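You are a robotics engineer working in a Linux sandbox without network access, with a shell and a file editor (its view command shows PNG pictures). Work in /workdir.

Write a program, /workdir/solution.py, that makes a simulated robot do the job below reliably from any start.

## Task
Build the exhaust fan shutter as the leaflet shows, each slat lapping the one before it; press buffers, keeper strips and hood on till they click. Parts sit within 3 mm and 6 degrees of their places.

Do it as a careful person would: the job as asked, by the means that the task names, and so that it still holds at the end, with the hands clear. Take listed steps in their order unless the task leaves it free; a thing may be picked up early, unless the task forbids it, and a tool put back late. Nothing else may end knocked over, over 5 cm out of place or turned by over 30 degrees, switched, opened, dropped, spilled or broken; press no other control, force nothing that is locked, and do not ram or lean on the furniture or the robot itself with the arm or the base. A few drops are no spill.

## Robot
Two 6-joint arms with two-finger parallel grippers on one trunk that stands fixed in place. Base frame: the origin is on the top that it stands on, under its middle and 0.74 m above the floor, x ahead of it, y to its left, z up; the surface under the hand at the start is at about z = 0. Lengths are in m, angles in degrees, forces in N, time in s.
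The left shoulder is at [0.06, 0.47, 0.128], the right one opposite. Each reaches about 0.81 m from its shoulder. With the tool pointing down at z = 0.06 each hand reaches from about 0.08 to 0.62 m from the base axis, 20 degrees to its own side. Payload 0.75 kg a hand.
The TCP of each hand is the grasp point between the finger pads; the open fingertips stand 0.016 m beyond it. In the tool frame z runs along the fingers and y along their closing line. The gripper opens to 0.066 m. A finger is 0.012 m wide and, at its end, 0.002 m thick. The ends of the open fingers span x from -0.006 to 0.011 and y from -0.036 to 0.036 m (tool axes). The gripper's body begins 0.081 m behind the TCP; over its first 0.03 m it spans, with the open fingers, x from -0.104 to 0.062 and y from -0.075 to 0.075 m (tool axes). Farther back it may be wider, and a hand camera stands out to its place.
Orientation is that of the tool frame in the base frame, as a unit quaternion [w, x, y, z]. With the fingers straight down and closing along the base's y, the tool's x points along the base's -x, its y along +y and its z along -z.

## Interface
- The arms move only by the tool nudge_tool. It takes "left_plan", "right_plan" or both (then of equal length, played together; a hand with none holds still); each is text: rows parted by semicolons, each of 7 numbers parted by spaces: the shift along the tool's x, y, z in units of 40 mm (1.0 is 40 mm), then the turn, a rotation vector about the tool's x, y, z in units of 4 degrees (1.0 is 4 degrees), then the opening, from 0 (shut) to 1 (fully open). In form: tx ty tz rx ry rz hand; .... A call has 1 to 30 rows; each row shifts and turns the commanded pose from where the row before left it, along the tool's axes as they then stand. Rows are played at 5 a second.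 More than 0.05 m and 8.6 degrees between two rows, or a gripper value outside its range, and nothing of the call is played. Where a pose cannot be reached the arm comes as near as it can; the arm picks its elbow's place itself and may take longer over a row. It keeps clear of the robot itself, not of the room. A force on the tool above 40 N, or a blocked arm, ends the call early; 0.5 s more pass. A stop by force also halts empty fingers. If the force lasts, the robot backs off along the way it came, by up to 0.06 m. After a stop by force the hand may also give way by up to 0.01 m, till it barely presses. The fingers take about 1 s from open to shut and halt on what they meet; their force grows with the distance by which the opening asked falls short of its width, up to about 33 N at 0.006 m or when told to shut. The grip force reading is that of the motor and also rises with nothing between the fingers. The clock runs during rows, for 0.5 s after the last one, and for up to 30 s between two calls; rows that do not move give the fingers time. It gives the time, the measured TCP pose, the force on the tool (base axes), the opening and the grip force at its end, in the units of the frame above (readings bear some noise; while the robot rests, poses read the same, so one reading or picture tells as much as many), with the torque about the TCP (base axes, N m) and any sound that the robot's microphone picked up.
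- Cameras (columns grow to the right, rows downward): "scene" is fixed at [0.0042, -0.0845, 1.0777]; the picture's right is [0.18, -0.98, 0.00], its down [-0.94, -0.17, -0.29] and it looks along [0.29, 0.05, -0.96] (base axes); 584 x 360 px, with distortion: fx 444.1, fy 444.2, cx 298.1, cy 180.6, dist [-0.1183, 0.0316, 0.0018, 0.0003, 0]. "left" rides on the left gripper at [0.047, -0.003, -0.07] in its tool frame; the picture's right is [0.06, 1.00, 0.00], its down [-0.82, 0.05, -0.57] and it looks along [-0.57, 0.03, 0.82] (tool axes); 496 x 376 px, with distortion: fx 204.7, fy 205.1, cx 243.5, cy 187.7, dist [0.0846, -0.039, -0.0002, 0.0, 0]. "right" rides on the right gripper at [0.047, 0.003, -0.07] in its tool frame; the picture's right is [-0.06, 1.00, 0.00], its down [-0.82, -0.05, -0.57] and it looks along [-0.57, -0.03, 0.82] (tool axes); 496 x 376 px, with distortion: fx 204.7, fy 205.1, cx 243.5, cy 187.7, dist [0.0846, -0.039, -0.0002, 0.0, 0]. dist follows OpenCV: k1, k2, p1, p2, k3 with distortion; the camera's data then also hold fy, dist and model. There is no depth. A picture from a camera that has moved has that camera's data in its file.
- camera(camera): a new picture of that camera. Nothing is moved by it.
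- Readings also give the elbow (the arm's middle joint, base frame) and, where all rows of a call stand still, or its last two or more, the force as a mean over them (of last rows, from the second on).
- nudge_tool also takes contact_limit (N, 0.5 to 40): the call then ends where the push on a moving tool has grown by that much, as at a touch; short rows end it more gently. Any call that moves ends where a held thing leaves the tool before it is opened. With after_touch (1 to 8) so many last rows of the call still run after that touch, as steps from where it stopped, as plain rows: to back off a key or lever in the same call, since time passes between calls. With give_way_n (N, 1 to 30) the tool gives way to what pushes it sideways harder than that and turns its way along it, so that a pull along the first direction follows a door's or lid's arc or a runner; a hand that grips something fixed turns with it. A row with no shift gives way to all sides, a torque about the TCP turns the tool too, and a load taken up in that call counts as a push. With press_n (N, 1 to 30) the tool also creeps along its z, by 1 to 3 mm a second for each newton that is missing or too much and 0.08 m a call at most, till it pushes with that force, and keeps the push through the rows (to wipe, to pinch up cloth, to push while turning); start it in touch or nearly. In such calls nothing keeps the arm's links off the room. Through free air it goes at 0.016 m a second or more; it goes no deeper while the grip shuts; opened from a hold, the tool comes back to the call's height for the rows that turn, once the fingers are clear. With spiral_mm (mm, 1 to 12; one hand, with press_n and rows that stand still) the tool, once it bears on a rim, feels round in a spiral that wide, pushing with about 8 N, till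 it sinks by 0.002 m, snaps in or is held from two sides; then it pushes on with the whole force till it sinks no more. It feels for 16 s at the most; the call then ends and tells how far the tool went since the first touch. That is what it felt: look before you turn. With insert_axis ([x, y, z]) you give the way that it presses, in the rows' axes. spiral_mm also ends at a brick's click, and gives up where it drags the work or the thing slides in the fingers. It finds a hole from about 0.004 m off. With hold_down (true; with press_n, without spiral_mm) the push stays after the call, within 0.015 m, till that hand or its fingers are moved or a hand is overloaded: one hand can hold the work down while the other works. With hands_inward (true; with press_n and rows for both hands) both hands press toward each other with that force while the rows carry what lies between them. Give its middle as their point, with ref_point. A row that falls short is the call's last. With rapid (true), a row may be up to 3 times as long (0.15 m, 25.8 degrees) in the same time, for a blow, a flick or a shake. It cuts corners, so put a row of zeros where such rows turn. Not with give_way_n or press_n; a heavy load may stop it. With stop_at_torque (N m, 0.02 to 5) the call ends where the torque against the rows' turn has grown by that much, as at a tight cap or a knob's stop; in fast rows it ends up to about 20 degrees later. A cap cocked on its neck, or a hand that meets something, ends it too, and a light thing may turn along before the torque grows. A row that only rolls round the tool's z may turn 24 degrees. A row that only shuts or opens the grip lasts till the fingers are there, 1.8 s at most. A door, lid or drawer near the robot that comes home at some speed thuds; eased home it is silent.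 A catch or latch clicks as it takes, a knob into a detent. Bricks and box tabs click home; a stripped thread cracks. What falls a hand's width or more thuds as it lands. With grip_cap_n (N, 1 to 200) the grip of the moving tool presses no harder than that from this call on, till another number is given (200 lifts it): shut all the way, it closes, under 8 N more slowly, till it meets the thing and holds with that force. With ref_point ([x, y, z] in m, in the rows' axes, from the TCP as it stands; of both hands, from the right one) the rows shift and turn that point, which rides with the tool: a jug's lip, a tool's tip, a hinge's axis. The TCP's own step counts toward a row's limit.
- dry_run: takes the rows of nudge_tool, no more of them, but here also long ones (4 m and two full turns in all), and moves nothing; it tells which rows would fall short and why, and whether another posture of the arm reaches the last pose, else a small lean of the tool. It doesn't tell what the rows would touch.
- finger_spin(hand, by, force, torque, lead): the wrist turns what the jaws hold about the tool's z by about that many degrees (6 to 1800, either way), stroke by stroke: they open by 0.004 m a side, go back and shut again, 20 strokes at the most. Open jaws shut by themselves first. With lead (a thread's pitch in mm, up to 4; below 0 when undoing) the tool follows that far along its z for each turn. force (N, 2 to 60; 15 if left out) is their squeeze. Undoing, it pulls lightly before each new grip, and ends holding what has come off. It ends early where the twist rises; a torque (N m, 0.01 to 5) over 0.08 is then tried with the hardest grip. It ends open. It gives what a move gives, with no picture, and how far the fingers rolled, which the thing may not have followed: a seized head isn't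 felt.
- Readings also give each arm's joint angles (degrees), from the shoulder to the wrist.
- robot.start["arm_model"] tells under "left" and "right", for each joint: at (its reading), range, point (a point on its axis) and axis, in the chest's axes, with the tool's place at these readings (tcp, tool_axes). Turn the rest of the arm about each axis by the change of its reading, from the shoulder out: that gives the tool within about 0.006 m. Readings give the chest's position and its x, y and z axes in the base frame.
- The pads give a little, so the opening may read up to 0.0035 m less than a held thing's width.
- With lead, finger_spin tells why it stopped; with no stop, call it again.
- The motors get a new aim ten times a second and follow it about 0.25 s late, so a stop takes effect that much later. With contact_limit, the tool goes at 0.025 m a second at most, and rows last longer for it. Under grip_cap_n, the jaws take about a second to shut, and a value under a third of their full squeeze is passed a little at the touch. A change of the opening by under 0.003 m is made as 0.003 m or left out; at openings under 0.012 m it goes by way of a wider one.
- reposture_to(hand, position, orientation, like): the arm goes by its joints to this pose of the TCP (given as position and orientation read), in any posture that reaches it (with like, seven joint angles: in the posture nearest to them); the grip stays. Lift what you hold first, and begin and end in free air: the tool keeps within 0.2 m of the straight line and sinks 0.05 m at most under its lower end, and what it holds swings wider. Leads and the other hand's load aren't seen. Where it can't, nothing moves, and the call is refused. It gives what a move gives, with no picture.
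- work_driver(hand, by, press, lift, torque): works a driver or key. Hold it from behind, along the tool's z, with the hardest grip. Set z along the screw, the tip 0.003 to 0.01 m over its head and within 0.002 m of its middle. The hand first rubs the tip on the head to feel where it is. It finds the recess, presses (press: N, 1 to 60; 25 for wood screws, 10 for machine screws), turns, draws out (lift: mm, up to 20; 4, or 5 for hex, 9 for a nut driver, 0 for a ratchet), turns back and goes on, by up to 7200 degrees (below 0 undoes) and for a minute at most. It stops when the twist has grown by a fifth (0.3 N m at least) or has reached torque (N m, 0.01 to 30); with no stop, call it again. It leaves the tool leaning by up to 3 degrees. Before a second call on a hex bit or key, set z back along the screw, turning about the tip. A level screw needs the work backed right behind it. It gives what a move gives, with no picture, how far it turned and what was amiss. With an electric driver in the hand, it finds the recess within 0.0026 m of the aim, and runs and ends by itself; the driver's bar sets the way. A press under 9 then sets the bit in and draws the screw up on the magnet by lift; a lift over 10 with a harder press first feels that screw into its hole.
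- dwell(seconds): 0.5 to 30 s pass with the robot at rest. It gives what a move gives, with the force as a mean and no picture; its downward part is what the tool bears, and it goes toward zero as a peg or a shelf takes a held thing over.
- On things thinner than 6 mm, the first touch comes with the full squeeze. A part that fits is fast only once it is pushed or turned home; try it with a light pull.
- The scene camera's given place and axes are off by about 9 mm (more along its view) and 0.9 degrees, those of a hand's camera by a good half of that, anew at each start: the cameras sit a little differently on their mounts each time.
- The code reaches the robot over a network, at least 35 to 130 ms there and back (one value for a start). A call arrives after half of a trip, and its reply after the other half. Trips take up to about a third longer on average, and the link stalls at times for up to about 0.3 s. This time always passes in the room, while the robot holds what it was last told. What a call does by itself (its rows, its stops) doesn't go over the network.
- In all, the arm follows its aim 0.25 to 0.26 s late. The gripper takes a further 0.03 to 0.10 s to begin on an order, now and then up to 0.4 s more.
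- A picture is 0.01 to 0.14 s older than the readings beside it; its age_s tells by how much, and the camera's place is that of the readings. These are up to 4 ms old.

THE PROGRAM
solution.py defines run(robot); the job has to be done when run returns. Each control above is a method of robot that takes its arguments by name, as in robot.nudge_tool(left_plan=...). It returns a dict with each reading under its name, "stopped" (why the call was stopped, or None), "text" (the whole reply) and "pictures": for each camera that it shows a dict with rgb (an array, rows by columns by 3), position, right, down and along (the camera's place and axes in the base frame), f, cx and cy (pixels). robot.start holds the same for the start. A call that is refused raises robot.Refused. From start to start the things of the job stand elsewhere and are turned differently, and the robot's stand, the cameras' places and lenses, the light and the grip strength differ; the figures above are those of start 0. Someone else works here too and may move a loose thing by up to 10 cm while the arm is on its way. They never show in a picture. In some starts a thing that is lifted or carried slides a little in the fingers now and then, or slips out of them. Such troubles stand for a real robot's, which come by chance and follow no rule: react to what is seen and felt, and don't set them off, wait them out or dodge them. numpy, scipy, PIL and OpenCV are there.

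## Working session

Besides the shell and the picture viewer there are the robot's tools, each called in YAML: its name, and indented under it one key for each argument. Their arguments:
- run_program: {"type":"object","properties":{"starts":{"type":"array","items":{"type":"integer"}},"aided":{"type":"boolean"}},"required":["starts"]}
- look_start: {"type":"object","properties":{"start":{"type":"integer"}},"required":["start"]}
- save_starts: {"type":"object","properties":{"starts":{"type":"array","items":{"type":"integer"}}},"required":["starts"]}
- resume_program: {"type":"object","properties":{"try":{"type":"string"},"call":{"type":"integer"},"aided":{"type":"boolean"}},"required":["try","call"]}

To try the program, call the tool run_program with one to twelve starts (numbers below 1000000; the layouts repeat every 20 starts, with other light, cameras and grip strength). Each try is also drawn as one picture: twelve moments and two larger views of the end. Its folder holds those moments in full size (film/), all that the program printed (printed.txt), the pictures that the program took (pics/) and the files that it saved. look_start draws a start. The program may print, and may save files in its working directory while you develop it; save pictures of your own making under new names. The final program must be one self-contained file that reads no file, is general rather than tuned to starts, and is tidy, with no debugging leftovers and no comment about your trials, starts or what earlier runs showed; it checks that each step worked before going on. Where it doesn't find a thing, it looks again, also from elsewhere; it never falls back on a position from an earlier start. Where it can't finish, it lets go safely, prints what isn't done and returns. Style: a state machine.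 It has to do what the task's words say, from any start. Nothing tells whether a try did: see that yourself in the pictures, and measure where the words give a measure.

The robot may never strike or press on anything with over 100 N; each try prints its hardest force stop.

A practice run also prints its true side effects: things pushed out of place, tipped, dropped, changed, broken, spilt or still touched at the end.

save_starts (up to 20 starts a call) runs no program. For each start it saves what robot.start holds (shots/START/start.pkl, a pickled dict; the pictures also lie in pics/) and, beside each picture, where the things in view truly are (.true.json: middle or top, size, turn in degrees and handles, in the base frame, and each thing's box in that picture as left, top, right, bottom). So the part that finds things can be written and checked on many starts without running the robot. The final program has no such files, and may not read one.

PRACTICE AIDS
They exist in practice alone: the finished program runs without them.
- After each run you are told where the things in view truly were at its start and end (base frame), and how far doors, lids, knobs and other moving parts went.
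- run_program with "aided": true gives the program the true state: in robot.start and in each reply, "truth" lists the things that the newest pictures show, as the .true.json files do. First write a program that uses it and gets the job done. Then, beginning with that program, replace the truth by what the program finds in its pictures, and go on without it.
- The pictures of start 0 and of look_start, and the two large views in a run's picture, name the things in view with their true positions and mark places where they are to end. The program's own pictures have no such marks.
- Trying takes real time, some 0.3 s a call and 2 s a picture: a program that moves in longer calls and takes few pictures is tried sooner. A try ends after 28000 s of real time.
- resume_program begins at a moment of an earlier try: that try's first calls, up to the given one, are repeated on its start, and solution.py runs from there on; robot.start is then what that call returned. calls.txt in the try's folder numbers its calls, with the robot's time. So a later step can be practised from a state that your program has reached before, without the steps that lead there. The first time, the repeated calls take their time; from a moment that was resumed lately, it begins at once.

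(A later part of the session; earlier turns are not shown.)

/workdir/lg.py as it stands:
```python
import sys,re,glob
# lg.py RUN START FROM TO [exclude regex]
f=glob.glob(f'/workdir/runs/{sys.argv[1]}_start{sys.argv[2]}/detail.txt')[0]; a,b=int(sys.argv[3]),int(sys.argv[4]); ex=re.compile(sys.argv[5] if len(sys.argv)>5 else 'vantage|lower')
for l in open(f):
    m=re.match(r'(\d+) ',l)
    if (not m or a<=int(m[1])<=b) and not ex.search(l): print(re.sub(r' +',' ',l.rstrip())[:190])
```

```bash
cd /workdir; cat src/plan.py
```

```text
from src.scene import *

HEADROOM = 0.032
FRAME_HOME = np.array([0.275, 0.045, 180])
LEANS = (0, 10, -10, 20, -20, 28, -28, 35, -40)
PAD_GIVE = 1.1 * MM


def cheapest(options, extra):
    """Of some (cost, item), the one that costs least with extra(item) added, which is dear to reckon."""
    best = np.inf, None
    for cost, item in sorted(options, key=lambda option: option[0]):
        if cost >= best[0]:
            break
        best = min(best, (cost + extra(item), item), key=lambda option: option[0])
    return best


def footprint(half):
    """Points all over a level rectangle."""
    points = np.stack(np.meshgrid(*(np.linspace(-h, h, int(h / 0.004) + 1) for h in half), [0]), -1)
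    return points.reshape(-1, 3)


def within_reach(hand, T):
    """T, or else the nearest pose toward the shoulder that the hand reaches."""
    inward = unit((hand.shoulder - T[:3, 3]) * (1, 1, 0))
    return min((pose(p=way * inward) @ T for way in np.arange(0, 0.07, 0.01)), key=lambda T: hand.joints_for(T) is None)


def tilt(T):
    return angle(T[:3, 2], Z)


def slant(T):
    return angle(T[:3, 2], -Z)


class Grasp:
    """A way to grip a part from above, with the camera looking along the handle."""

    def __init__(self, handle, way, offset, lean, roll):
        self.handle, self.way, self.offset, self.lean, self.roll = handle, way, offset, lean, roll

    def at(self, P):
        """The tool's pose for a part at P, the part's width between the fingers, and the way up from there."""
        axis = self.way * P[:3, :3] @ self.handle.axis
        across = unit(np.cross(-Z, axis))
        upright = np.c_[np.cross(across, -Z), across, -Z] @ turn(X, self.roll)
        across, up, R = upright[:, 1], -upright[:, 2], upright @ turn(Y, self.lean)
        section = apply(P, self.handle.section) + self.offset * axis
        side, height = section @ across, section @ up
        widest = min(height[side > side.max() - 2.5 * MM].max(), height[side < side.min() + 2.5 * MM].max())
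        tips = min(height.min() + self.handle.clear, widest - self.handle.bite) + 5 * MM * abs(R[:, 0] @ up)
        pinch = min(height.mean(), tips + 6 * MM)
        touch = section.mean(0) + across * ((side.max() + side.min()) / 2 - side.mean()) + up * (pinch - height.mean())
        return pose(R, touch + R[:, 2] * (tips - pinch) / (R[:, 2] @ up) - R @ FINGERTIPS[0]), np.ptp(side), up


def grasps(kind, P):
    """The grasps of a part at P, each with its cost."""
    leans, rolls = LEANS[:9 if kind is BUFFER else 7], (0, 12, -12) if kind in (SLAT, KEEPER, HOOD) and tilt(P) > 9 else (0,)
    return [(abs(lean) / 15 + abs(roll) / 24 + 0.25 * rank + 1.5 * (kind is FRAME and handle is not kind.handles[0]),
             Grasp(handle, way, offset, lean, roll))
            for handle in kind.handles if abs(P[2, :3] @ handle.axis) < 0.45
            for way, (rank, offset), lean, roll in itertools.product((1, -1), enumerate(handle.offsets), leans, rolls)]


def squared(kind, held):
    """A part's pose in the tool once the pads have turned it flat against them, if it is nearly so."""
    facing = held[:3, np.abs(held[1, :3]).argmax()]
    if kind is BUFFER and abs(held[1, 2]) < 0.7:
        facing = unit(Y - held[1, 2] * held[:3, 2])
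    facing = facing * np.sign(facing[1])
    if angle(facing, Y) > 18:
        return held
    pads = pose(p=FINGERTIPS[0] - 3 * MM * Z)
    return pads @ pose(rot(np.cross(facing, Y))) @ inv(pads) @ held


def unrest(kind, P):
    """How far a part that is let go at P is from standing: 0 if it stands, 4 if it will lie, 8 on its head."""
    if kind is not BUFFER:
        return min(angle(P[2, :3], R[2]) / 10 + 4 * (R[2, 2] < 0.9) for R, _ in kind.rests)
    return min(abs(tilt(P) - rest) / 12 + rest / 22.5 + 9 * (abs(tilt(P) - rest) > 28) for rest in (0, 90, 180))


class Planner:
    """Chooses the poses of the hands."""

    def __init__(self, scene, hands):
        self.scene, self.hands, self.failed = scene, hands, []

    def effort(self, hand, T, opening, margin=0.0):
        """The cost of a pose: for an awkward posture, for coming near things, and for having failed before."""
        cost = hand.strain(T)
        if cost == np.inf:
            return cost
        fingers = apply(T, finger_points(opening))
        maybe, surely = (np.clip(margin + 1 * MM - self.scene.room(fingers, clutter), 0, 6 * MM) for clutter in (CLUTTER_TOP, 0))
        body = margin + 8 * MM - self.scene.room(apply(T, BODY_POINTS))
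        again = sum(4 * np.exp(-np.sum((gap(T, other) / np.repeat([0.012, 0.3], 3)) ** 2)) for other in self.failed)
        return cost + (maybe.sum() + 2 * np.maximum(surely - 2 * MM, 0).sum()) / (10 * MM) + max(body.max(), 0) / (3 * MM) + again

    def vantage(self, hand, corners, azimuth, dip=22):
        """A pose from which a hand's camera sees some corners, looking about that way and `dip` degrees off straight down."""
        def stand(option):
            swing, tip, aim, roll, distance = option
            R = turn(Z, azimuth + swing) @ turn(X, roll) @ DOWN @ turn(Y, aim - dip - tip)
            return pose(R, corners.mean(0) - R @ (turn(Y, -aim) @ Z * distance + hand.mount[:3, 3]))

        def extra(option):
            T = stand(option)
            hidden = 12 * np.mean(~hand.blank.shows(hand.blank.project(apply(inv(T @ hand.mount), corners))))
            return hidden + self.effort(hand, T, FULL_OPENING, 0.025)

        options = itertools.product((0, 20, -20, 45, -45, 90, -90, 180), (0, 15, -15), (18, 27), (0, 20, -20), np.arange(0.13, 0.29, 0.03))
        cost, best = cheapest([(abs(o[0]) / 40 + abs(o[1]) / 15 + abs(o[3]) / 15 + o[4] / 0.07, o) for o in options], extra)
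        note("  vantage", hand.side, cost, best)  #DEV
        if cost > 14:
            raise Trouble("there is no place to look from")
        return stand(best)

    def route(self, hand, T, load):
        """The joint angles of a way to T that stays high and clear of the tall things, with some points of a load."""
        points = np.vstack([BODY_POINTS, finger_points(FULL_OPENING), load])
        height = self.scene.assembly.corners[:, 2].max() + HEADROOM
        first, last = (within_reach(hand, raised(P, max(0, height - apply(P, points)[:, 2].min()))) for P in (hand.T, T))
        wanted = min(0.025, *(self.scene.elbow_room(apply(P, points)).min() - 2 * MM for P in (hand.T, T)))
        hubs = [(x, P[1, 3], max(first[2, 3], last[2, 3]) + lift) for lift in (0, 0.05) for x in (0.28, 0.22, 0.34) for P in (last, first)]
        best = -np.inf, None
        for stops in [[]] + [[pose(P[:3, :3], hub) for P in (first, last)] for hub in hubs]:
            stops = [P for P in [first] + stops + [last] if hand.joints_for(P) is not None]
            way = hand.way(stops + [T])
            room = min(self.scene.elbow_room(apply(hand.tool(q), points)).min() for q in way)
            best = max(best, (room, way), key=lambda option: option[0])
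            if room > wanted:
                break
        return best[1]

    def frame_sites(self):
        """The best few places for the frame, each with its cost: on bare mat, where both hands reach all of it."""
        space, sites = self.scene.open_space(), []
        for shift in itertools.product(np.arange(-30, 41, 10) * MM, np.arange(-30, 41, 5) * MM, (0, -6, 6)):
            x, y, yaw = FRAME_HOME + shift
            site = pose(turn(Z, yaw), (x, y, 0))
            under = apply(site, footprint(FRAME.size[:2] / 2))
            cramped = max(0, 0.014 - space[self.scene.cells(under)].min()) / (2 * MM)
            sites.append((self.remoteness(site) + cramped + 60 * np.mean(self.scene.ground(under) > 4 * MM), site))
        return sorted(sites, key=lambda site: site[0])[:6]

    @staticmethod
    def remoteness(T):
        """How far a frame at T is from where the hands reach it best; up to 1 is near enough."""
        return np.linalg.norm(np.r_[T[:2, 3] - FRAME_HOME[:2], wrap(heading(T) - FRAME_HOME[2])] / (0.016, 0.018, 12))

    def delivery(self, hand, kind, held, width, goals):
        """The cheapest of some (cost, pose) to which a hand can bring a part."""
        def extra(P):
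            T = P @ inv(held)
            return hand.strain(raised(T, 0.05)) + (hand.strain(T) if kind is FRAME else self.effort(hand, T, width + 3 * MM))

        return cheapest([(cost + 0.1 * max(0, slant(P @ inv(held)) - 22), P) for cost, P in goals if slant(P @ inv(held)) < 38], extra)

    @staticmethod
    def detour(kind, held):
        """The cost of a grip that cannot deliver: the part has to be handed over or set down first."""
        if kind is not BUFFER and slant(held) > 60:
            return 8 + 4 * ramp(abs(held[0, 3]), 0.045, 0.02)
        return 12 + min(unrest(kind, pose(DOWN @ turn(Y, lean)) @ held) for lean in LEANS)

    def pick(self, kind, P, goals):
        """The hand, grasp and opening with which to pick up a part at P."""
        def extra(option):
            hand, grasp, spare = option
            T, width, _ = grasp.at(P)
            cost = self.effort(hand, T, width + spare) + hand.strain(raised(T, 0.08 if kind is FRAME else 0.06))
            if cost == np.inf:
                return cost
            held = squared(kind, inv(T) @ P)
            return cost + min(self.delivery(hand, kind, held, width, goals)[0], self.detour(kind, held))

        options = [(cost + narrow, (hand, grasp, spare)) for cost, grasp in grasps(kind, P) for hand in self.hands
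                   for narrow, spare in ((0, 0.013), (0.8, 0.007))]
        cost, best = cheapest(options, extra)
        if best is None:
            raise Trouble(f"the {kind.name} is out of reach")
        note("  pick", best[0].side, cost, best[1].way, best[1].offset, best[1].lean, best[1].roll, best[2])  #DEV
        return best

    def parking(self, hand, kind, held, width, helper):
        """A pose in which to set a part down on bare ground, upright if it can be, where `helper` reaches it."""
        outline = footprint(kind.size[:2] / 2 + (0.03 if kind is BUFFER else 0.012))
        points = np.vstack([apply(held, kind.shape.corners), finger_points(width)])
        stances = [(unrest(kind, pose(R) @ held), R) for lean in LEANS for roll in (0, 6, -6) for R in [DOWN @ turn(X, roll) @ turn(Y, lean)]]
        stances = sorted(stances, key=lambda stance: stance[0])[:3]
        options = []
        for spot in grid((0.14, -0.42), (0.47, 0.43), 0.025).reshape(-1, 2):
            away = np.linalg.norm(spot - hand.T[:2, 3]) / 0.2 + 8 * ramp(np.linalg.norm(spot - helper.shoulder[:2]), 0.48, 0.66)
            for yaw in range(0, 360, 30):
                under = apply(pose(turn(Z, yaw), np.r_[spot, 0]), outline)
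                heights = self.scene.ground(under)
                level = min(np.median(heights), BOARD_TOP)
                rough = 30 * np.mean((np.abs(heights - level) > 3 * MM) | self.scene.over_frame(under, 0.1 * self.scene.frame_lost))
                for cost, R in stances:
                    R = turn(Z, yaw) @ R
                    T = pose(R, np.r_[spot - (R @ apply(held, kind.middle))[:2], level - (points @ R[2]).min()])
                    options.append((cost + away + rough, T))
        cost, T = cheapest(options, lambda T: self.effort(hand, raised(T, 1 * MM), width + 0.008) + hand.strain(raised(T, 0.05)))
        note("  parking", cost, T)  #DEV
        if T is None:
            raise Trouble(f"there is nowhere to set the {kind.name} down")
        return T

    def poke(self, point, along):
        """A hand and a pose in which its shut fingertips touch a point, lying across a part that runs `along` that heading."""
        options = []
        for yaw, lean, roll in itertools.product((90, -90, 45, -45, 135, -135), (0, 8, -8, 16, -16, 24, -24), (0, 10, -10)):
            R = turn(Z, along + yaw) @ DOWN @ turn(Y, lean) @ turn(X, roll)
            T = pose(R, point - R @ (FINGERTIPS[0] - np.sign(lean) * 3 * MM * X))
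            options += [(abs(abs(yaw) - 90) / 45 + abs(lean) / 8 + abs(roll) / 8, (hand, T)) for hand in self.hands]
        best = cheapest(options, lambda o: self.effort(o[0], raised(o[1], 4 * MM), 0) + o[0].strain(raised(o[1], 0.04)))[1]
        if best is None:
            raise Trouble("a peg is out of reach")
        return best

    def meeting(self, giver, held, taker, kind, goals):
        """Where the giver is to hold out a part, and the taker's pose in the part's axes."""
        fingers = apply(inv(held), finger_points(0.04))
        takes = []
        for cost, grasp in grasps(kind, np.eye(4)):
            G, width, _ = grasp.at(np.eye(4))
            apart = np.linalg.norm(apply(G, finger_points(width + 0.014))[:, None] - fingers, axis=2).min()
            takes.append((cost + 8 * ramp(apart, 0.035, 0.01) + min(self.delivery(taker, kind, inv(G), width, goals)[0], 10), G))
        options = []
        for cost, G in sorted(takes, key=lambda take: take[0])[:4]:
            down = unit(G[:3, 2] + held[2, :3])
            across = unit(np.cross(down, X))
            level = np.c_[np.cross(across, down), across, down].T
            for x, y, yaw, roll in itertools.product((0.25, 0.32), (-0.16, -0.08, 0, 0.08, 0.16), range(0, 360, 20), (0, 12, -12)):
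                P = pose(turn(Z, yaw) @ turn(X, roll) @ DOWN @ level, (x, y, 0.13))
                if (P @ G)[1, 2] * taker.shoulder[1] < -0.6 * np.linalg.norm((P @ G)[:2, 2]) * abs(taker.shoulder[1]):
                    options.append((cost + abs(roll) / 12 + abs(wrap(2 * yaw)) / 80 + 1.0 * self.scene.over_frame(P[:3, 3]), (P, G)))

        def extra(option):
            P, G = option
            return (self.effort(giver, P @ inv(held), FULL_OPENING) + giver.strain(P @ inv(held) @ pose(p=-0.07 * Z))
                    + self.effort(taker, P @ G, FULL_OPENING) + taker.strain(P @ G @ pose(p=-0.09 * Z)))

        cost, best = cheapest(options, extra)
        note("  meeting", cost, best)  #DEV
        if best is None:
            raise Trouble("the hands cannot meet")
        return best
```

```bash
cd /workdir; sed -n 1,260p src/job.py
```

```text
from src.plan import *

REST = np.array([0.24, 0.34, 0.17])
SURVEY = np.array([(0.19, 0.1, 0.25), (0.33, 0.1, 0.25), (0.42, 0.29, 0.25), (0.28, 0.29, 0.25), (0.15, 0.29, 0.25)])
# The ways in which a part may have slid between the pads.
SLIDES = [placed(x, 0, z, turn(Y, pitch)) for x in (0, -5, 5) for z in (0, 4, 8, 12) for pitch in (0, -4, 4, -8, 8)]
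PRESS_LIMIT = {BUFFER: 26, KEEPER: 35, HOOD: 34}
MOST_POKES = 3
MOST_SETBACKS = 10
MOST_SET_DOWNS = 6


class Job:
    """The state machine. Each state does one step, checks it, and returns the next state."""

    def __init__(self, robot):
        self.hands = [Hand(robot, side) for side in ("left", "right")]
        self.world = World(self.hands)
        self.scene = Scene(self.world)
        self.plan = Planner(self.scene, self.hands)
        self.hand = self.hands[1]  # the hand at work; the other one rests
        self.kind = FRAME  # what is being handled
        self.part, self.held, self.target = None, None, None  # its place, its pose in the tool, its seat in the frame
        self.released = False  # whether it has been let go on its seat
        self.views, self.visited, self.hint = [], [], None
        self.surveys = self.misses = self.setbacks = self.set_downs = self.pokes = 0

    def run(self, state="begin"):
        while state != "done":
            note("STATE", state, self)  #DEV
            try:
                state = getattr(self, state)()
            except (Trouble, ValueError) as trouble:
                print(f"{self.kind.name}, {state}: {trouble}")
                note("TRACE", trouble)  #DEV
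                self.setbacks += 1
                state = "done" if state == "give_up" else "recover" if self.setbacks <= MOST_SETBACKS else "give_up"

    @property
    def seat(self):
        return SEATS[len(self.scene.seated)]

    @property
    def clicked(self):
        return len(self.kind.pegs) > 0 and sum(hand.clicks for hand in self.hands) > 0

    # ---- moving and looking

    def other(self, hand):
        return self.hands[1 - self.hands.index(hand)]

    def travel(self, hand, T):
        load = apply(self.held, self.kind.corners) if hand is self.hand and self.held is not None else np.zeros((0, 3))
        try:
            hand.follow(self.plan.route(hand, T, load))
        except Trouble:
            self.plan.failed.append(T)
            raise

    def rest(self, hand):
        self.travel(hand, pose(DOWN, REST * hand.mirror))

    def use(self, hand):
        if self.hand is not hand:
            self.rest(self.hand)
        self.hand = hand

    def look_at(self, hand, corners, azimuth, dip=22):
        self.use(hand)
        hand.opening = FULL_OPENING
        self.travel(hand, self.plan.vantage(hand, corners, azimuth, dip))
        view = hand.look()
        self.scene.chart(view)
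        return view

    def goals(self):
        """The poses, each with a cost, to which the thing in hand is to go."""
        if self.kind is FRAME:
            return self.plan.frame_sites()
        return [(0, self.scene.frame.T @ self.seat.release @ twin) for twin in self.kind.twins]

    def remember(self, P):
        """Notes that the part is likely to be found at about P."""
        point = apply(P, self.kind.middle)
        self.hint = SimpleNamespace(kind=self.kind, score=1, point=np.r_[point[:2], 0.012], yaw=heading(P))

    # ---- finding

    def begin(self):
        self.rest(self.other(self.hand))
        return "survey"

    def survey(self):
        self.views, self.visited = [], []
        swing = turn(Z, (0, 50, -50)[self.surveys % 3])
        self.surveys += 1
        for hand in (self.hand, self.other(self.hand)):
            self.use(hand)
            hand.opening = FULL_OPENING
            for point in SURVEY:
                T = pose(swing @ DOWN, point * hand.mirror)
                if self.plan.effort(hand, T, FULL_OPENING) < 3:
                    self.travel(hand, T)
                    self.views.append(hand.look())
        self.scene.chart_anew(self.views)
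        return "find"

    def leads(self):
        found = [lead for view in self.views for lead in leads(view, self.kind) if self.scene.is_loose(lead)]
        spent = [lead.point for lead in self.visited if lead.kind is self.kind]
        kept = []
        for lead in sorted(found, key=lambda lead: -lead.score):
            if all(np.linalg.norm(lead.point[:2] - point[:2]) > 0.022 for point in spent + [other.point for other in kept]):
                kept.append(lead)
        note("  leads", [(round(float(lead.score), 2), lead.point[:2].round(3).tolist()) for lead in kept[:5]])  #DEV
        return kept[:3]

    def find(self):
        if self.scene.frame_lost:
            self.kind, self.hint, self.scene.frame, self.scene.frame_misses = FRAME, None, None, 0
            return "survey"
        for lead in [self.hint] * bool(self.hint) + self.leads():
            self.visited.append(lead)
            self.hint = None
            self.part = self.examine(lead)
            if self.part:
                for view in self.views:
                    view.hide_round(apply(inv(view.camera) @ self.part.T, self.kind.outline(3 * MM)))
                self.misses = 0
                return "calibrate" if self.kind is FRAME else self.judge(inv(self.scene.frame.T) @ self.part.T) or "pick"
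        self.views, self.misses = [], self.misses + 1
        raise Trouble("not found")

    def examine(self, lead):
        """Looks at a lead from two or three sides. Returns the place of the part, if it is one."""
        kind, sights, lax = lead.kind, [], 1 + min(self.misses, 2)
        hand = min(self.hands, key=lambda hand: np.linalg.norm(lead.point - hand.shoulder))
        along = wrap(2 * lead.yaw) / 2
        for azimuth, dip in ((along - 90 * np.sign(along + 0.1), 22), (along, 22), (along + 20, 45), (along + 160, 45)):
            outline = apply(pose(turn(Z, lead.yaw), lead.point), (kind.outline(0.012) - kind.middle) * (1, 1, 0.7))
            view = self.look_at(hand, outline, azimuth, dip)
            near = [other for other in leads(view, kind, lead.point) if self.scene.is_loose(other)]
            if near:
                seen = min(near, key=lambda other: np.linalg.norm(other.point - lead.point) - 0.1 * other.score)
                if not sights or np.linalg.norm(seen.point - lead.point) > 0.025:
                    sights, yaw = [], seen.yaw
                lead = seen
            elif self.scene.over_frame(lead.point, 0.03) and kind is not FRAME:
                yaw = lead.yaw
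            else:
                return None
            blockers = self.scene.blockers(view, kind)
            fits = [try_rest(self.world, view, kind, lead.point, turn(Z, yaw) @ R, blockers, lax) for R, _ in kind.rests]
            sights.append((view, fits, np.array([merit(view, kind, fit) for fit in fits])))
            scores = np.mean([sight[2] for sight in sights], 0) - [odd for _, odd in kind.rests]
            best = scores.argmax()
            note("  examine", kind.name, lead.score, yaw, (sights[-1][2] * 100).round(), view, kind, fits[best])  #DEV
            rivals = [score for score, (R, _) in zip(scores, kind.rests) if unlike(kind, R, kind.rests[best][0])]
            clear = scores[best] > max(rivals, default=0) + 0.04
            if len(sights) > 1 and (scores[best] < 0.55 or clear and (scores[best] > 0.8 or len(sights) > 2)):
                break
        if scores[best] < 0.62:
            return None
        sights.sort(key=lambda sight: -sight[2][best])
        T, R = sights[0][0].camera @ sights[0][1][best].T, turn(Z, yaw) @ kind.rests[best][0]
        flat = np.linalg.svd((T[:3, :3] @ R.T)[:2, :2])
        place = resting(kind, block_diag(flat[0] @ flat[2], 1) @ R, apply(T, kind.middle), 5, lax)
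        self.world.add(sights[0][0], place, sights[0][1][best])
        for view, _, _ in sights[1:]:
            self.scene.sight(view, kind, place, 0.74)
        return self.find_hole(hand, place) if kind is BUFFER else place

    def find_hole(self, hand, place):
        """Tells a buffer's hollow end from its closed one. Returns its place with z toward the closed end."""
        hollow = {}
        for end in (1, -1):
            outward = end * place.T[:3, 2]
            if outward[2] > -0.7:
                azimuth = np.degrees(np.arctan2(-outward[1], -outward[0])) if outward[2] < 0.7 else heading(hand.T) + 180
                view = self.look_at(hand, apply(place.T, 2 * BUFFER.corners - BUFFER.middle), azimuth, 50 if outward[2] < 0.7 else 15)
                self.scene.sight(view, BUFFER, place)
                hollow[end] = hollowness(view, self.world.expect(view, place)[0], end)
        note("  hollow", hollow, view)  #DEV
        if hollow[1] > hollow.get(-1, 0.25):
            return resting(BUFFER, place.T[:3, :3] @ turn(X, 180), apply(place.T, BUFFER.middle), 1)
        return place

    def calibrate(self):
        """Both hands look at the frame from several sides, which tells each arm's errors."""
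        self.scene.frame, views = self.part, []
        for hand in (self.hand, self.other(self.hand)):
            for azimuth in (-50, 50) if self.set_downs or self.scene.seated else (0, -80, 80, -150):
                views.append(self.look_at(hand, apply(self.scene.frame.T, FRAME.corners * (0.8, 0.8, 1)), azimuth * hand.mirror[1]))
                if not self.scene.sight_frame(views[-1]):
                    self.views, self.scene.frame = [], None
                    raise Trouble("the frame is not where it was")
        self.scene.chart_anew(self.views + views)
        self.part = self.scene.frame
        if self.plan.remoteness(self.part.T) > (3 if self.scene.seated else 1) and self.set_downs < 3:
            if self.plan.remoteness(self.part.T) > self.plan.remoteness(self.plan.frame_sites()[0][1]) + 0.7:
                return "pick"
        self.kind, self.set_downs = self.seat.kind, 0
        return "check" if self.released else "find"

    def next_part(self):
        for hand in self.hands:
            hand.clicks = 0
        self.setbacks = self.set_downs = self.pokes = 0
        self.released, self.hint, self.plan.failed = False, None, []
        if len(self.scene.seated) == len(SEATS):
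            self.rest(self.hand)
            return "done"
        self.kind = self.seat.kind
        return "find"

    # ---- handling

    def close_on(self, hand, width):
        hand.grip(0)
        note("  grip", hand.width * 1e3, width * 1e3)  #DEV
        if not width - 7 * MM < hand.width < width + 3 * MM:
            raise Trouble("the fingers did not close on it as they should")

    def see_held(self, view, guesses, doubt):
        """Finds from a view how the part sits in the fingers."""
        hand, kind = self.hand, self.kind
        if hand.width < 4 * MM:
            raise Trouble("it has left the fingers")
        into, riders = inv(hand.mount), self.scene.riders if kind is FRAME else []
        if kind is BUFFER:
            # One picture tells too little about so small a thing: it is taken to sit as before, unless it has plainly slid.
            doubt = np.diag(np.r_[0.5 * MM, 0.3 * MM, 0.7 * MM, np.radians([0.4, 1.5, 0.4])] ** 2)
        cov = both(into[:3, :3]) @ doubt @ both(into[:3, :3].T)
        fit = max((view.fit(kind.shape, into @ guess, cov, riders, 0.72) for guess in guesses), key=worth)
        note("  held", view, kind, fit, into @ guesses[0])  #DEV
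        if worth(fit) < 0.85:
            slid = max((view.refine(kind.shape, into @ slide @ guesses[0], cov, riders, np.zeros(6)) for slide in SLIDES), key=worth)
            slid = slid and view.fit(kind.shape, slid.T, cov, riders)
            if worth(slid) < 0.7:
                slid = max(slid, view.fit(kind.shape, into @ guesses[0], 9 * cov, riders, 0.72), key=worth)
            if worth(slid) > worth(fit) + 0.06:
                fit = slid
                note("  slid", view, kind, fit, into @ guesses[0])  #DEV
        if worth(fit) < 0.6:
            raise Trouble("it does not sit in the fingers as it should")
        self.held = hand.mount @ fit.T

    def pick(self):
        kind, part = self.kind, self.part
        self.remember(part.T)
        hand, grasp, spare = self.plan.pick(kind, part.T, self.goals())
        self.use(hand)
        hand.opening = FULL_OPENING
        T, width, up = grasp.at(part.T)
        above = pose(p=up * (np.ptp(kind.corners @ part.T[:3, :3].T @ up) + 2 * MM))
        self.travel(hand, raised(above @ T, 0.02))
        if not self.scene.sight(hand.look(), kind, part, 0.6):
            self.views, self.hint = [], None
            raise Trouble("it is not where it was")
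        T, width, up = grasp.at(part.T)
```

```bash
cd /workdir; sed -n 260,500p src/job.py
```

```text
        T, width, up = grasp.at(part.T)
        self.plan.failed.append(T)
        hand.opening = min(width + spare, FULL_OPENING)
        hand.move(above @ T, step=0.012)
        hand.settle(above @ T, FINGERTIPS, (1, 2), 3)
        short = hand.lower(T, FINGERTIPS, 1, 4 * MM, up)
        if short > min(grasp.handle.clear + grasp.handle.bite, 8 * MM):
            raise Trouble("something is in the fingers' way")
        if short > 0.7 * MM:
            hand.relax()
        lying = inv(hand.T) @ part.T
        lying[1, 3] = (inv(T) @ part.T)[1, 3]
        self.close_on(hand, width)
        self.held, self.pokes = squared(kind, lying), 0
        hand.move(raised(hand.T, 0.055), step=0.012)
        self.see_held(hand.look(), [self.held, lying], spread(1.5, 2, 3, 2) if kind is not FRAME else spread(3, 6, 3, 2))
        self.plan.failed.pop()
        return "route"

    def route(self):
        cost, goal = self.plan.delivery(self.hand, self.kind, self.held, self.hand.width, self.goals())
        detour = self.plan.detour(self.kind, self.held)
        note("  route", cost, detour)  #DEV
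        if self.kind is FRAME:
            self.target = goal if cost < detour else None
            return "set_down"
        if cost > detour:
            return "hand_over" if self.kind is not BUFFER and slant(self.held) > 60 else "set_down"
        self.target = inv(self.scene.frame.T) @ goal
        return "insert"

    def let_go(self, spare, bearing=0):
        hand = self.hand
        self.remember(hand.T @ self.held)
        hand.relax(bearing)
        self.held = None
        hand.grip(hand.width + PAD_GIVE + spare)
        hand.back_off(0.03)

    def park(self):
        """Sets the thing in hand down: the frame at its site, a part on bare ground."""
        hand, kind = self.hand, self.kind
        if kind is FRAME:
            T = (self.part.T if self.target is None else self.target) @ inv(squared(kind, self.held))
            self.scene.frame = None
        else:
            helper = hand if slant(self.held) > 40 or self.setbacks else self.other(hand)
            T = self.plan.parking(hand, kind, self.held, hand.width, helper)
        self.travel(hand, raised(T, 0.03))
        hand.move(raised(T, 0.012), step=0.008)
        hand.lower(raised(T, -5 * MM), FINGERTIPS, 2, 2.5 * MM)
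        hand.move(raised(hand.T, 0.6 * MM), step=0.008, free=False)
        self.let_go(0.008)

    def set_down(self):
        self.set_downs += 1
        self.park()
        return "find" if self.set_downs <= MOST_SET_DOWNS else "give_up"

    def hand_over(self):
        giver, taker, kind = self.hand, self.other(self.hand), self.kind
        P, G = self.plan.meeting(giver, self.held, taker, kind, self.goals())
        self.travel(giver, P @ inv(self.held))
        self.plan.failed.append(giver.T)
        self.see_held(giver.look(), [self.held], spread(1, 1, 1.5, 1.5))
        part = Place(giver.T @ self.held, spread(3, 3, 1.5, 1.5))
        width = np.ptp(kind.handles[0].section[:, 1])
        taker.opening = FULL_OPENING
        self.travel(taker, part.T @ G @ pose(p=-0.09 * Z))
        taker.move(part.T @ G @ pose(p=-0.05 * Z), step=0.015)
        view = taker.look()
        reach = giver.width / 2 / MM + 16
        fingers = Shape([box(-16, 18, -reach, reach, -60, 17, "")])
        if not self.scene.sight(view, kind, part, 0.55, [(fingers, inv(view.camera) @ giver.T)]):
            raise Trouble("the other hand does not see it")
        taker.opening = width + 0.016
        taker.move(part.T @ G, step=0.008)
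        taker.settle(part.T @ G, FINGERTIPS, (1, 1), 4)
        held = inv(taker.T) @ part.T
        self.close_on(taker, width)
        self.hand, self.held = taker, held
        self.withdraw(giver)
        self.see_held(taker.look(), [self.held], spread(2, 2, 3, 3))
        return "route"

    def withdraw(self, hand):
        hand.grip(hand.width + 0.014)
        hand.back_off(0.07)
        self.rest(hand)

    # ---- building

    def see_both(self, doubt):
        """One picture tells how the part sits in the fingers and where the frame is. Returns how far its ends are off the seat."""
        view = self.hand.look()
        self.see_held(view, [self.held], doubt)
        if not self.scene.sight_frame(view, [(self.kind.shape, inv(self.hand.mount) @ self.held)]):
            raise Trouble("the frame is not where it was")
        off = apply(inv(self.scene.frame.T) @ self.hand.T @ self.held, self.kind.ends) - apply(self.target, self.kind.ends)
        note("  off", (off * 1e3).round(1).tolist())  #DEV
        return off

    def over_seat(self, height, shift=(0, 0)):
        return self.scene.frame.T @ pose(p=np.r_[shift, height]) @ self.target @ inv(self.held)

    def insert(self):
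        hand, kind, hover = self.hand, self.kind, self.kind.entry + 2.5 * MM
        steady, loose = spread(1, 1, 1, 1), spread(1.5, 1.5, 3, 1.5)
        aside = 0.03 * (kind in (SCREEN, KEEPER, HOOD)) * self.target[:2, 1]
        aside *= -np.sign(aside @ self.target[:2, 3])
        self.travel(hand, min((self.over_seat(kind.entry + 0.03, side * aside) for side in (1, -1, 0)), key=hand.strain))
        self.see_both(loose)
        hand.move(self.over_seat(kind.entry + 0.02), step=0.015)
        for shift in np.array([(0, 0), (0, 0), (0.7, 0.7), (-0.7, -0.7), (0.7, -0.7), (-0.7, 0.7)]) * MM:
            hand.move(self.over_seat(hover + 0.5 * MM, shift), step=0.008)
            for _ in range(3):
                hand.settle(self.over_seat(hover, shift), apply(self.held, kind.ends), (kind.play / 2, 1), 6)
                off = self.see_both(steady)[:, :2] - shift
                if hand.force[2] > TOUCH - 2:
                    hover += 3 * MM
                elif np.abs(off).max() < 0.7 * kind.play * MM:
                    break
            for height in (kind.entry - 7 * MM, 0) if kind is SCREEN else (0,):
                stride = (3 if kind is SCREEN and not height else 2) * MM
                hand.lower(self.over_seat(height, shift), apply(self.held, kind.ends), kind.play / 2, stride)
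                self.scene.touch_frame()
                off = self.see_both(loose)
                highest, widest = (kind.entry - 2.5 * MM, 2.5 * MM) if len(kind.pegs) else (height + 3.5 * MM, 4 * MM)
                if off[:, 2].max() > highest or np.abs(off[:, :2]).max() > widest:
                    break
            else:
                return "release"
            hand.move(raised(hand.T, kind.entry + 2 * MM - height), step=0.004)
        raise Trouble("it does not go in")

    def press(self, limit):
        """Bears down harder and harder, until a click is heard."""
        hand, force = self.hand, 12
        for _ in range(7):
            hand.push(-force * Z, 6)
            note("      press", force, hand.force, hand.T[:3, 3] * 1e3)  #DEV
            if self.clicked or np.linalg.norm(hand.force) > limit - 2.5:
                break
            force += min(8, limit - np.linalg.norm(hand.force))

    def release(self):
        self.released = True
        if len(self.kind.pegs):
            self.press(PRESS_LIMIT[self.kind])
        self.let_go(3.5 * MM, 5 * bool(len(self.kind.pegs)))
        return "check"

    def check(self):
        """Looks at the part on its seat."""
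        kind, T = self.kind, self.seat.T @ inv(self.seat.release) @ self.target
        self.scene.touch_frame()
        for azimuth in (0, 90):
            outline = apply(self.scene.frame.T @ T, kind.outline(0.015))
            view = self.look_at(self.hand, outline, heading(self.hand.T) + 180 + azimuth)
            if self.scene.sight_frame(view, [(kind.shape, inv(view.camera) @ self.scene.frame.T @ T)]):
                frame = self.world.expect(view, self.scene.frame)[0]
                axes = both(view.camera[:3, :3].T)
                fit = view.fit(kind.shape, frame @ T, axes @ spread(1.5, 1.5, 1, 1) @ axes.T, [(self.scene.assembly, frame)])
                note("  seated", view, kind, fit, frame @ T)  #DEV
                state = self.judge(T if self.clicked else inv(frame) @ fit.T if worth(fit) > 0.6 else None)
                if state:
                    return state
        self.released = self.scene.frame_lost
        raise Trouble("it is not on its seat")

    def judge(self, found):
        """The next state for a part that is found at a pose in the frame's axes. None if it is not on its seat."""
        if found is None:
            return None
        kind = self.kind
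        T = min((self.seat.T @ twin for twin in kind.twins), key=lambda T: np.linalg.norm(gap(found, T)[3:]))
        off = apply(found, kind.ends) - apply(T, kind.ends)
        note("  check", (off * 1e3).round(1).tolist(), tilt(inv(T) @ found), self.clicked)  #DEV
        if np.abs(off[:, :2]).max() > 3 * MM or tilt(inv(T) @ found) > 15:
            return None
        if off[:, 2].max() > (kind.entry - 1.5 * MM if len(kind.pegs) else 4.5 * MM):
            return None
        if len(kind.pegs) and not self.clicked:
            self.part, self.target = Place(self.scene.frame.T @ found, spread(1, 1, 1, 1)), T
            return "press_home" if self.pokes < MOST_POKES else None
        self.scene.add_seated(kind, T)
        return "next_part"

    def press_home(self):
        """Presses the part with the shut fingertips: in its middle or over one of its pegs, in turn."""
        kind = self.kind
        spots = apply(self.part.T, np.vstack([kind.pegs.mean(0), kind.pegs]))
        self.released, self.pokes = True, self.pokes + 1
        hand, T = self.plan.poke(spots[(self.pokes - 1) % len(spots)], heading(self.part.T))
        self.use(hand)
        hand.opening = 0
        self.travel(hand, raised(T, 0.012))
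        hand.settle(raised(T, 5 * MM), FINGERTIPS, (0.7, 2), 4)
        hand.lower(raised(T, -2 * MM), FINGERTIPS, 0.7)
        self.press(min(PRESS_LIMIT[kind] + 3 * self.pokes, 37))
        hand.relax()
        hand.back_off(0.015)
        return "check"

    # ---- setbacks

    def recover(self):
        """Backs the hands out of whatever went wrong, and chooses where to go on."""
        hand, other = self.hand, self.other(self.hand)
        hand.relax()
        if np.linalg.norm(other.T[:3, 3] - REST * other.mirror) > 0.03:
            self.withdraw(other)
        if self.held is not None and (hand.width < 4 * MM or self.released or self.clicked):
            self.remember(hand.T @ self.held)
            self.held = None
        if self.held is None and 4 * MM < hand.width > hand.opening + 2 * MM:
            hand.grip(hand.width + 0.005)
        hand.back_off(max(0.01, 0.09 - hand.T[2, 3]))
        if self.held is not None:
            self.target = None if self.kind is FRAME else self.target
            return "route" if self.setbacks % 2 and not self.scene.frame_lost else "set_down"
        if self.kind is not FRAME and (self.released or self.clicked) and not self.scene.frame_lost:
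            return "check"
        return "find" if self.views or self.hint else "survey"

    def give_up(self):
        print("Not done: " + ", ".join(seat.kind.name for seat in SEATS[len(self.scene.seated):]))
        self.recover()
        if self.held is not None:
            self.park()
        self.rest(self.hand)
        return "done"


def run(robot):
    Job(robot).run()
```

```bash
cd /workdir; python lg.py 026 18 490 780 'vantage|lower' | head -150
```

```text
493 held W0.96 m0.96 w0.93 c0.99 s0.2 n155 [-0.1 -0.1 0.1 -0. 0.5 0.1]
493 sight frame W0.84 m0.89 w0.61 c1.00 s1.6 n99 [-0.1 -0.1 -1.2 0. 0.2 0.1]
493 off [[-0.2, 0.1, 1.8], [0.5, 0.1, 1.3]]
493 STATE release keeper strip 8 t=788.2 real=1422
494 press 12 [-0.8 0.4 5.5] [198.04 5.32 53.21]
495 press 20 [ 0.3 3.3 10.1] [198.12 5.23 52.71]
496 press 28 [ 1.3 3.2 19.5] [198.02 5.14 52.43]
497 press 36 [ 0.7 6. 25.8] [198.02 5.14 52.32]
498 press 44 [ 2.1 6.6 29.5] [197.91 5.17 52.12]
499 ! None heard: snap
499 press 48.7 [ 1.9 9.1 31.8] [198. 5.68 51.53]
502 STATE check keeper strip 8 t=803.7 real=1454
504 sight frame W0.95 m0.96 w0.89 c1.00 s0.5 n221 [-0.1 -0.6 0.1 -0.1 -0.1 0.1]
504 seated W0.96 m0.96 w0.93 c1.00 s0.6 n131 [-0.4 -0.2 0.4 -0.4 -0.1 0.1]
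504 check [[-0.0, 0.0, 0.0], [-0.0, -0.0, 0.0]] 0 True
504 STATE next_part keeper strip 9 t=806.4 real=1457
504 STATE find keeper strip 9 t=806.4 real=1457
504 leads [(0.76, [0.203, -0.295]), (0.34, [0.131, 0.44]), (0.34, [0.125, -0.43]), (0.32, [0.119, -0.52]), (0.32, [0.134, 0.506])]
506 examine keeper strip 0.824 6 [85. 72. 67.] W0.85 m0.91 w0.82 c0.76 s1.3 n274
508 examine keeper strip 0.741 6 [92. 73. 76.] W0.92 m0.95 w0.92 c0.89 s1.5 n160
508 sight keeper strip W0.86 m0.93 w0.85 c0.77 s1.6 n273 [ 0.2 -0.2 -1.3 -1.3 -1.4 -0.4]
508 check [[86.3, 407.1, -19.0], [245.0, 263.3, -30.3]] 4.1 False
508 STATE pick keeper strip 9 t=818.4 real=1471
508 pick right 0.0927 1 0.038 0 0 0.013
510 sight keeper strip W0.94 m0.94 w0.92 c0.96 s1.5 n182 [-0.4 -0. -0.7 -0.2 -0.9 0.2]
519 grip 16.8 18.1
521 held W0.88 m0.93 w0.78 c0.90 s0.3 n164 [ 0.3 0.4 0.1 -0. -0.1 0. ]
521 STATE route keeper strip 9 t=837.8 real=1494
521 route 0.0445 12.5
521 STATE insert keeper strip 9 t=837.8 real=1494
522 ! stopped in row 8 (right hand): the held thing left the tool; the commanded pose is now the measured one stopped in row 8 (right hand): the held thing left the tool; the commanded pose 
522 PRINT keeper strip, insert: the right arm was stopped: stopped in row 8 (right hand): the held thing left the tool; the commanded pose is now the measured one
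522 STATE recover keeper strip 9 t=840.2 real=1498
524 STATE find keeper strip 9 t=843.1 real=1501
524 leads [(0.34, [0.131, 0.44]), (0.34, [0.125, -0.43]), (0.32, [0.119, -0.52]), (0.32, [0.134, 0.506]), (0.3, [0.137, 0.416])]
526 examine keeper strip 0.399 0 [76. 44. 47.] W0.76 m0.86 w0.62 c0.96 s5.0 n117
529 examine keeper strip 0.788 0 [91. 74. 73.] W0.91 m0.95 w0.92 c0.88 s2.6 n213
529 sight keeper strip W0.83 m0.92 w0.81 c0.79 s3.7 n128 [-0.1 -0.7 -4.7 2.4 -3.4 0.4]
529 check [[82.5, 255.7, -17.8], [240.3, 393.1, -31.7]] 5 False
529 STATE pick keeper strip 9 t=856.3 real=1520
529 pick right 0.088 1 0.038 0 0 0.013
531 sight keeper strip W0.95 m0.95 w0.94 c0.98 s1.1 n242 [-0.3 0.4 -0.5 0. -0.3 0.3]
541 grip 16.8 18.1
543 held W0.92 m0.95 w0.87 c0.91 s0.4 n165 [ 0.2 0.4 -0. 0.7 -0. 0. ]
543 STATE route keeper strip 9 t=876.8 real=1544
543 route 0.0371 12.5
543 STATE insert keeper strip 9 t=876.8 real=1544
545 held W0.89 m0.92 w0.84 c0.86 s1.1 n163 [-0.7 -0.2 -0.5 0.4 2.8 -0.2]
545 sight frame W0.85 m0.89 w0.63 c1.00 s1.2 n154 [-0.4 -0.6 -0. -0.2 0.1 0. ]
545 off [[30.8, 1.3, 31.0], [30.6, 1.3, 28.9]]
554 held W0.86 m0.90 w0.76 c0.89 s0.8 n163 [ 0.1 0.4 0.2 -0.4 -0.5 0. ]
554 sight frame W0.99 m0.99 w0.98 c1.00 s0.7 n53 [ 0.2 -0.5 -0.3 -0. -0. -0.1]
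554 off [[-0.6, 0.3, 9.8], [-0.4, 0.3, 9.1]]
563 held W0.82 m0.86 w0.66 c0.89 s0.2 n164 [ 0.1 -0. 0.3 0.1 -0.3 -0. ]
563 sight frame W0.99 m0.99 w0.98 c1.00 s0.5 n50 [ 0. -0.2 -0.2 -0.1 -0. 0. ]
563 off [[0.0, -0.2, 0.1], [-0.1, -0.2, 0.2]]
563 STATE release keeper strip 9 t=899.4 real=1599
564 press 12 [1.4 2.4 6.6] [360.49 8.02 52.69]
565 press 20 [ 2.5 2.8 16.7] [360.53 8.09 52.61]
566 press 28 [ 1.9 4. 23.9] [360.52 8.27 52.43]
567 press 36 [ 2.1 3.9 27.3] [360.52 8.27 52.12]
568 press 43.3 [ 3.7 6.9 36.1] [360.52 8.08 52.03]
571 STATE check keeper strip 9 t=913.7 real=1668
573 sight frame W0.90 m0.91 w0.80 c0.98 s0.4 n220 [-0.5 0.4 -0.2 -0.1 -0. -0.1]
573 seated W0.96 m0.96 w0.95 c0.97 s0.7 n120 [ 0.8 -0.3 -0.5 -0.2 -0. -0.1]
573 check [[-0.7, 0.3, -0.1], [-0.9, 0.3, -0.8]] 0.248 False
573 STATE press_home keeper strip 9 t=916.0 real=1673
582 press 12 [ 3.3 -5.6 11.3] [363.93 41.62 62.43]
583 press 20 [ 4.6 -5.8 15.2] [363.96 41.67 62.47]
584 press 28 [ 3.7 -7.1 20.5] [363.96 41.65 62.38]
585 press 36 [ 2.6 -4.1 27.6] [363.86 41.74 62.32]
586 press 44 [ 4.7 -6.4 35.8] [363.82 41.67 62.43]
588 STATE check keeper strip 9 t=943.5 real=1738
590 sight frame W0.86 m0.87 w0.71 c1.00 s0.8 n132 [ 0. -0.1 -0.2 -0.1 -0.1 0.2]
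590 seated W0.86 m0.89 w0.77 c0.90 s0.7 n176 [ 0.2 0.1 -0.9 -0.3 0.1 -0.2]
590 check [[0.1, -0.1, -0.5], [-0.5, -0.1, -1.2]] 0.266 False
590 STATE press_home keeper strip 9 t=947.1 real=1744
598 press 12 [-0.8 -1.5 9.1] [363.81 -28.53 62.15]
599 press 20 [ 1.4 1.9 16.2] [363.81 -28.48 62.05]
600 press 28 [ 0.8 0. 21.9] [363.71 -28.47 61.94]
601 press 36 [ 0.1 2.1 30. ] [363.7 -28.49 61.74]
602 press 42.9 [ 1.1 2.2 34.9] [363.81 -28.36 61.64]
604 STATE check keeper strip 9 t=971.5 real=1808
606 sight frame W0.96 m0.96 w0.93 c0.99 s1.1 n108 [ 0.6 -0.4 0.1 0.1 -0.2 -0.2]
606 seated W0.95 m0.96 w0.92 c0.99 s0.6 n170 [ 0.5 0.4 -0.1 0.2 0.4 0.3]
606 check [[-0.8, -0.4, -0.4], [-0.1, -0.4, 0.1]] 0.414 False
606 STATE press_home keeper strip 9 t=974.3 real=1812
616 press 12 [ 0. -0.4 7.8] [363.99 113.87 62.66]
617 press 20 [ 1.1 0.1 13.3] [363.99 113.96 62.55]
618 press 28 [ 0.5 1.2 20.4] [363.96 113.96 62.55]
619 press 36 [ 1.6 -1. 26. ] [363.99 114.02 62.48]
620 press 44 [ 2.5 -0.3 35.5] [363.96 114.03 62.47]
622 STATE check keeper strip 9 t=1000.4 real=1874
624 sight frame W0.85 m0.87 w0.67 c1.00 s0.5 n123 [-0.1 0.5 -0.1 -0.1 -0.1 0.2]
624 seated W0.86 m0.89 w0.77 c0.88 s0.5 n178 [ 0.3 0. -0.3 0.1 -0.4 -0.2]
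624 check [[-0.0, -0.0, -0.4], [-0.6, -0.0, -0.1]] 0.384 False
626 sight frame W0.85 m0.86 w0.73 c0.96 s1.3 n157 [ 0.1 -0.3 0.3 0. -0.2 -0.2]
626 seated W0.93 m0.92 w0.88 c1.00 s1.1 n153 [ 0.2 -0. -1.1 0.5 0.5 0.4]
626 check [[-0.8, 0.0, -1.7], [0.3, 0.0, -0.4]] 0.71 False
626 PRINT keeper strip, check: it is not on its seat
626 STATE recover keeper strip 9 t=1008.3 real=1890
628 STATE find keeper strip 9 t=1011.6 real=1894
628 leads [(0.34, [0.131, 0.44]), (0.34, [0.125, -0.43]), (0.32, [0.119, -0.52]), (0.32, [0.134, 0.506]), (0.3, [0.137, 0.416])]
630 examine keeper strip 0.555 90 [84. 86. 85.] W0.84 m0.92 w0.81 c0.81 s3.0 n70
632 examine keeper strip 0.589 90 [ 0. 54. 0.] W0.54 m0.65 w0.30 c0.68 s3.3 n23
634 examine keeper strip 0.508 90 [82. 90. 91.] W0.90 m0.94 w0.83 c0.89 s0.5 n50
634 sight keeper strip W0.90 m0.93 w0.79 c0.99 s2.0 n62 [-2.6 -0.7 0.7 0.1 0.1 -0.2]
634 sight keeper strip W0.52 m0.74 w0.52 c0.91 s9.0 n99 [-9.2 -2.8 4.9 1.5 -1.4 0.4]
634 check [[-5.9, 5.6, -16.7], [-7.0, 5.6, -19.0]] 91.9 False
634 STATE pick keeper strip 9 t=1023.3 real=1917
634 pick right 17 -1 0.046 0 0 0.007
637 sight keeper strip W0.47 m0.70 w0.56 c0.40 s7.0 n195 [ 6.5 -2.3 -6.1 -3.8 -3. -0.4]
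637 PRINT keeper strip, pick: it is not where it was
637 STATE recover keeper strip 9 t=1033.6 real=1928
639 STATE survey keeper strip 9 t=1036.7 real=1931
660 STATE find keeper strip 9 t=1065.8 real=1977
660 leads [(0.77, [0.365, 0.071]), (0.65, [0.203, 0.071]), (0.53, [0.287, -0.064]), (0.45, [0.317, 0.143]), (0.4, [0.137, 0.437])]
662 examine keeper strip 0.315 72 [21. 22. 16.] W0.21 m0.27 w0.05 c0.31 s2.7 n78
664 examine keeper strip 0.309 78 [0 0 0] no fit
666 examine keeper strip 0.485 90 [88. 80. 89.] W0.88 m0.94 w0.87 c0.84 s2.6 n44
668 examine keeper strip 0.567 90 [87. 84. 89.] W0.87 m0.88 w0.75 c0.98 s1.3 n57
668 check [[-16.0, -48.2, -38.7], [-14.9, -48.3, -34.1]] 2.88 False
668 STATE pick keeper strip 9 t=1083.7 real=2002
668 pick left 6.53 1 0.046 10 0 0.013
670 sight keeper strip W0.17 m0.22 w0.05 c0.18 s0.8 n138 [ 0.9 -0.2 -0.3 0.2 0.1 0.3]
670 PRINT keeper strip, pick: it is not where it was
670 STATE recover keeper strip 9 t=1090.6 real=2010
672 STATE survey keeper strip 9 t=1093.7 real=2014
693 STATE find keeper strip 9 t=1123.2 real=2054
693 leads [(0.59, [0.191, 0.008]), (0.58, [0.368, 0.026]), (0.43, [0.314, -0.061]), (0.43, [0.389, 0.041]), (0.39, [0.254, -0.061])]
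696 examine keeper strip 0.476 90 [0 0 0] no fit
698 examine keeper strip 0.634 90 [0 0 0] no fit
701 examine keeper strip 0.625 90 [3. 0. 2.] W0.03 m0.03 w0.05 c0.00 s0.2 n8
704 examine keeper strip 0.556 90 [94. 93. 94.] W0.94 m0.97 w0.94 c0.89 s0.5 n66
706 examine keeper strip 0.614 90 [0 0 0] no fit
709 examine keeper strip 0.345 6 [62. 64. 54.] W0.62 m0.72 w0.43 c0.67 s2.5 n84
711 examine keeper strip 0.398 0 [26. 41. 41.] W0.41 m0.49 w0.37 c0.32 s2.0 n175
713 examine keeper strip 0.319 0 [77. 93. 93.] W0.93 m0.96 w0.92 c0.94 s2.4 n13
715 examine keeper strip 0.358 0 [2. 2. 2.] W0.02 m0.03 w0.01 c0.03 s1.1 n78
715 PRINT keeper strip, find: not found
715 STATE recover keeper strip 9 t=1184.0 real=2140
717 STATE survey keeper strip 9 t=1187.3 real=2144
738 STATE find keeper strip 9 t=1218.1 real=2193
738 leads [(0.81, [0.203, 0.068]), (0.73, [0.368, 0.071]), (0.64, [0.368, 0.026]), (0.51, [0.386, 0.044]), (0.38, [0.257, -0.061])]
740 examine keeper strip 0.448 90 [ 0. 34. 21.] W0.34 m0.32 w0.24 c0.54 s2.2 n118
742 examine keeper strip 0.681 90 [ 0. 5. 38.] W0.38 m0.59 w0.03 c0.52 s4.4 n281
744 examine keeper strip 0.354 78 [80. 81. 75.] W0.80 m0.89 w0.60 c1.00 s4.5 n99
746 examine keeper strip 0.386 78 [0 0 0] no fit
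748 examine keeper strip 0.555 90 [80. 80. 91.] W0.91 m0.95 w0.88 c0.86 s0.6 n64
750 examine keeper strip 0.585 90 [38. 60. 56.] W0.56 m0.56 w0.46 c0.81 s3.9 n181
```

```bash
cd /workdir; ls runs/026_start18 | head -30; cat runs/026_start18/printed.txt | head -40; ls runs/026_start18/dbg/*.jpg | awk -F/ '{print $NF}' | sed -n '/^05/,$p' | tr '\n' ' '
```

```text
calls.txt
ck
dbg
detail.txt
film
film.png
moves.pkl
pics
printed.txt
solution.py
522 keeper strip, insert: the right arm was stopped: stopped in row 8 (right hand): the held thing left the tool; the commanded pose is now the measured one
626 keeper strip, check: it is not on its seat
637 keeper strip, pick: it is not where it was
670 keeper strip, pick: it is not where it was
715 keeper strip, find: not found
771 keeper strip, insert: the frame is not where it was
end: seated 9 calls 771 t 1268.8 real 2301 cpu 141 MB 259
0504_163_sight.jpg 0504_164_seated.jpg 0506_165_examine.jpg 0508_166_examine.jpg 0508_167_sight.jpg 0510_168_sight.jpg 0521_169_held.jpg 0526_170_examine.jpg 0529_171_examine.jpg 0529_172_sight.jpg 0531_173_sight.jpg 0543_174_held.jpg 0545_175_held.jpg 0545_176_sight.jpg 0554_177_held.jpg 0554_178_sight.jpg 0563_179_held.jpg 0563_180_sight.jpg 0573_181_sight.jpg 0573_182_seated.jpg 0590_183_sight.jpg 0590_184_seated.jpg 0606_185_sight.jpg 0606_186_seated.jpg 0624_187_sight.jpg 0624_188_seated.jpg 0626_189_sight.jpg 0626_190_seated.jpg 0630_191_examine.jpg 0632_192_examine.jpg 0634_193_examine.jpg 0634_194_sight.jpg 0634_195_sight.jpg 0637_196_sight.jpg 0662_197_examine.jpg 0664_198_examine.jpg 0666_199_examine.jpg 0668_200_examine.jpg 0670_201_sight.jpg 0696_202_examine.jpg 0698_203_examine.jpg 0701_204_examine.jpg 0704_205_examine.jpg 0706_206_examine.jpg 0709_207_examine.jpg 0711_208_examine.jpg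 0713_209_examine.jpg 0715_210_examine.jpg 0740_211_examine.jpg 0742_212_examine.jpg 0744_213_examine.jpg 0746_214_examine.jpg 0748_215_examine.jpg 0750_216_examine.jpg 0752_217_examine.jpg 0754_218_examine.jpg 0756_219_sight.jpg 0769_220_held.jpg 0769_221_slid.jpg 0771_222_held.jpg 0771_223_sight.jpg 0771_224_sight.jpg 0771_225_sight.jpg 
```

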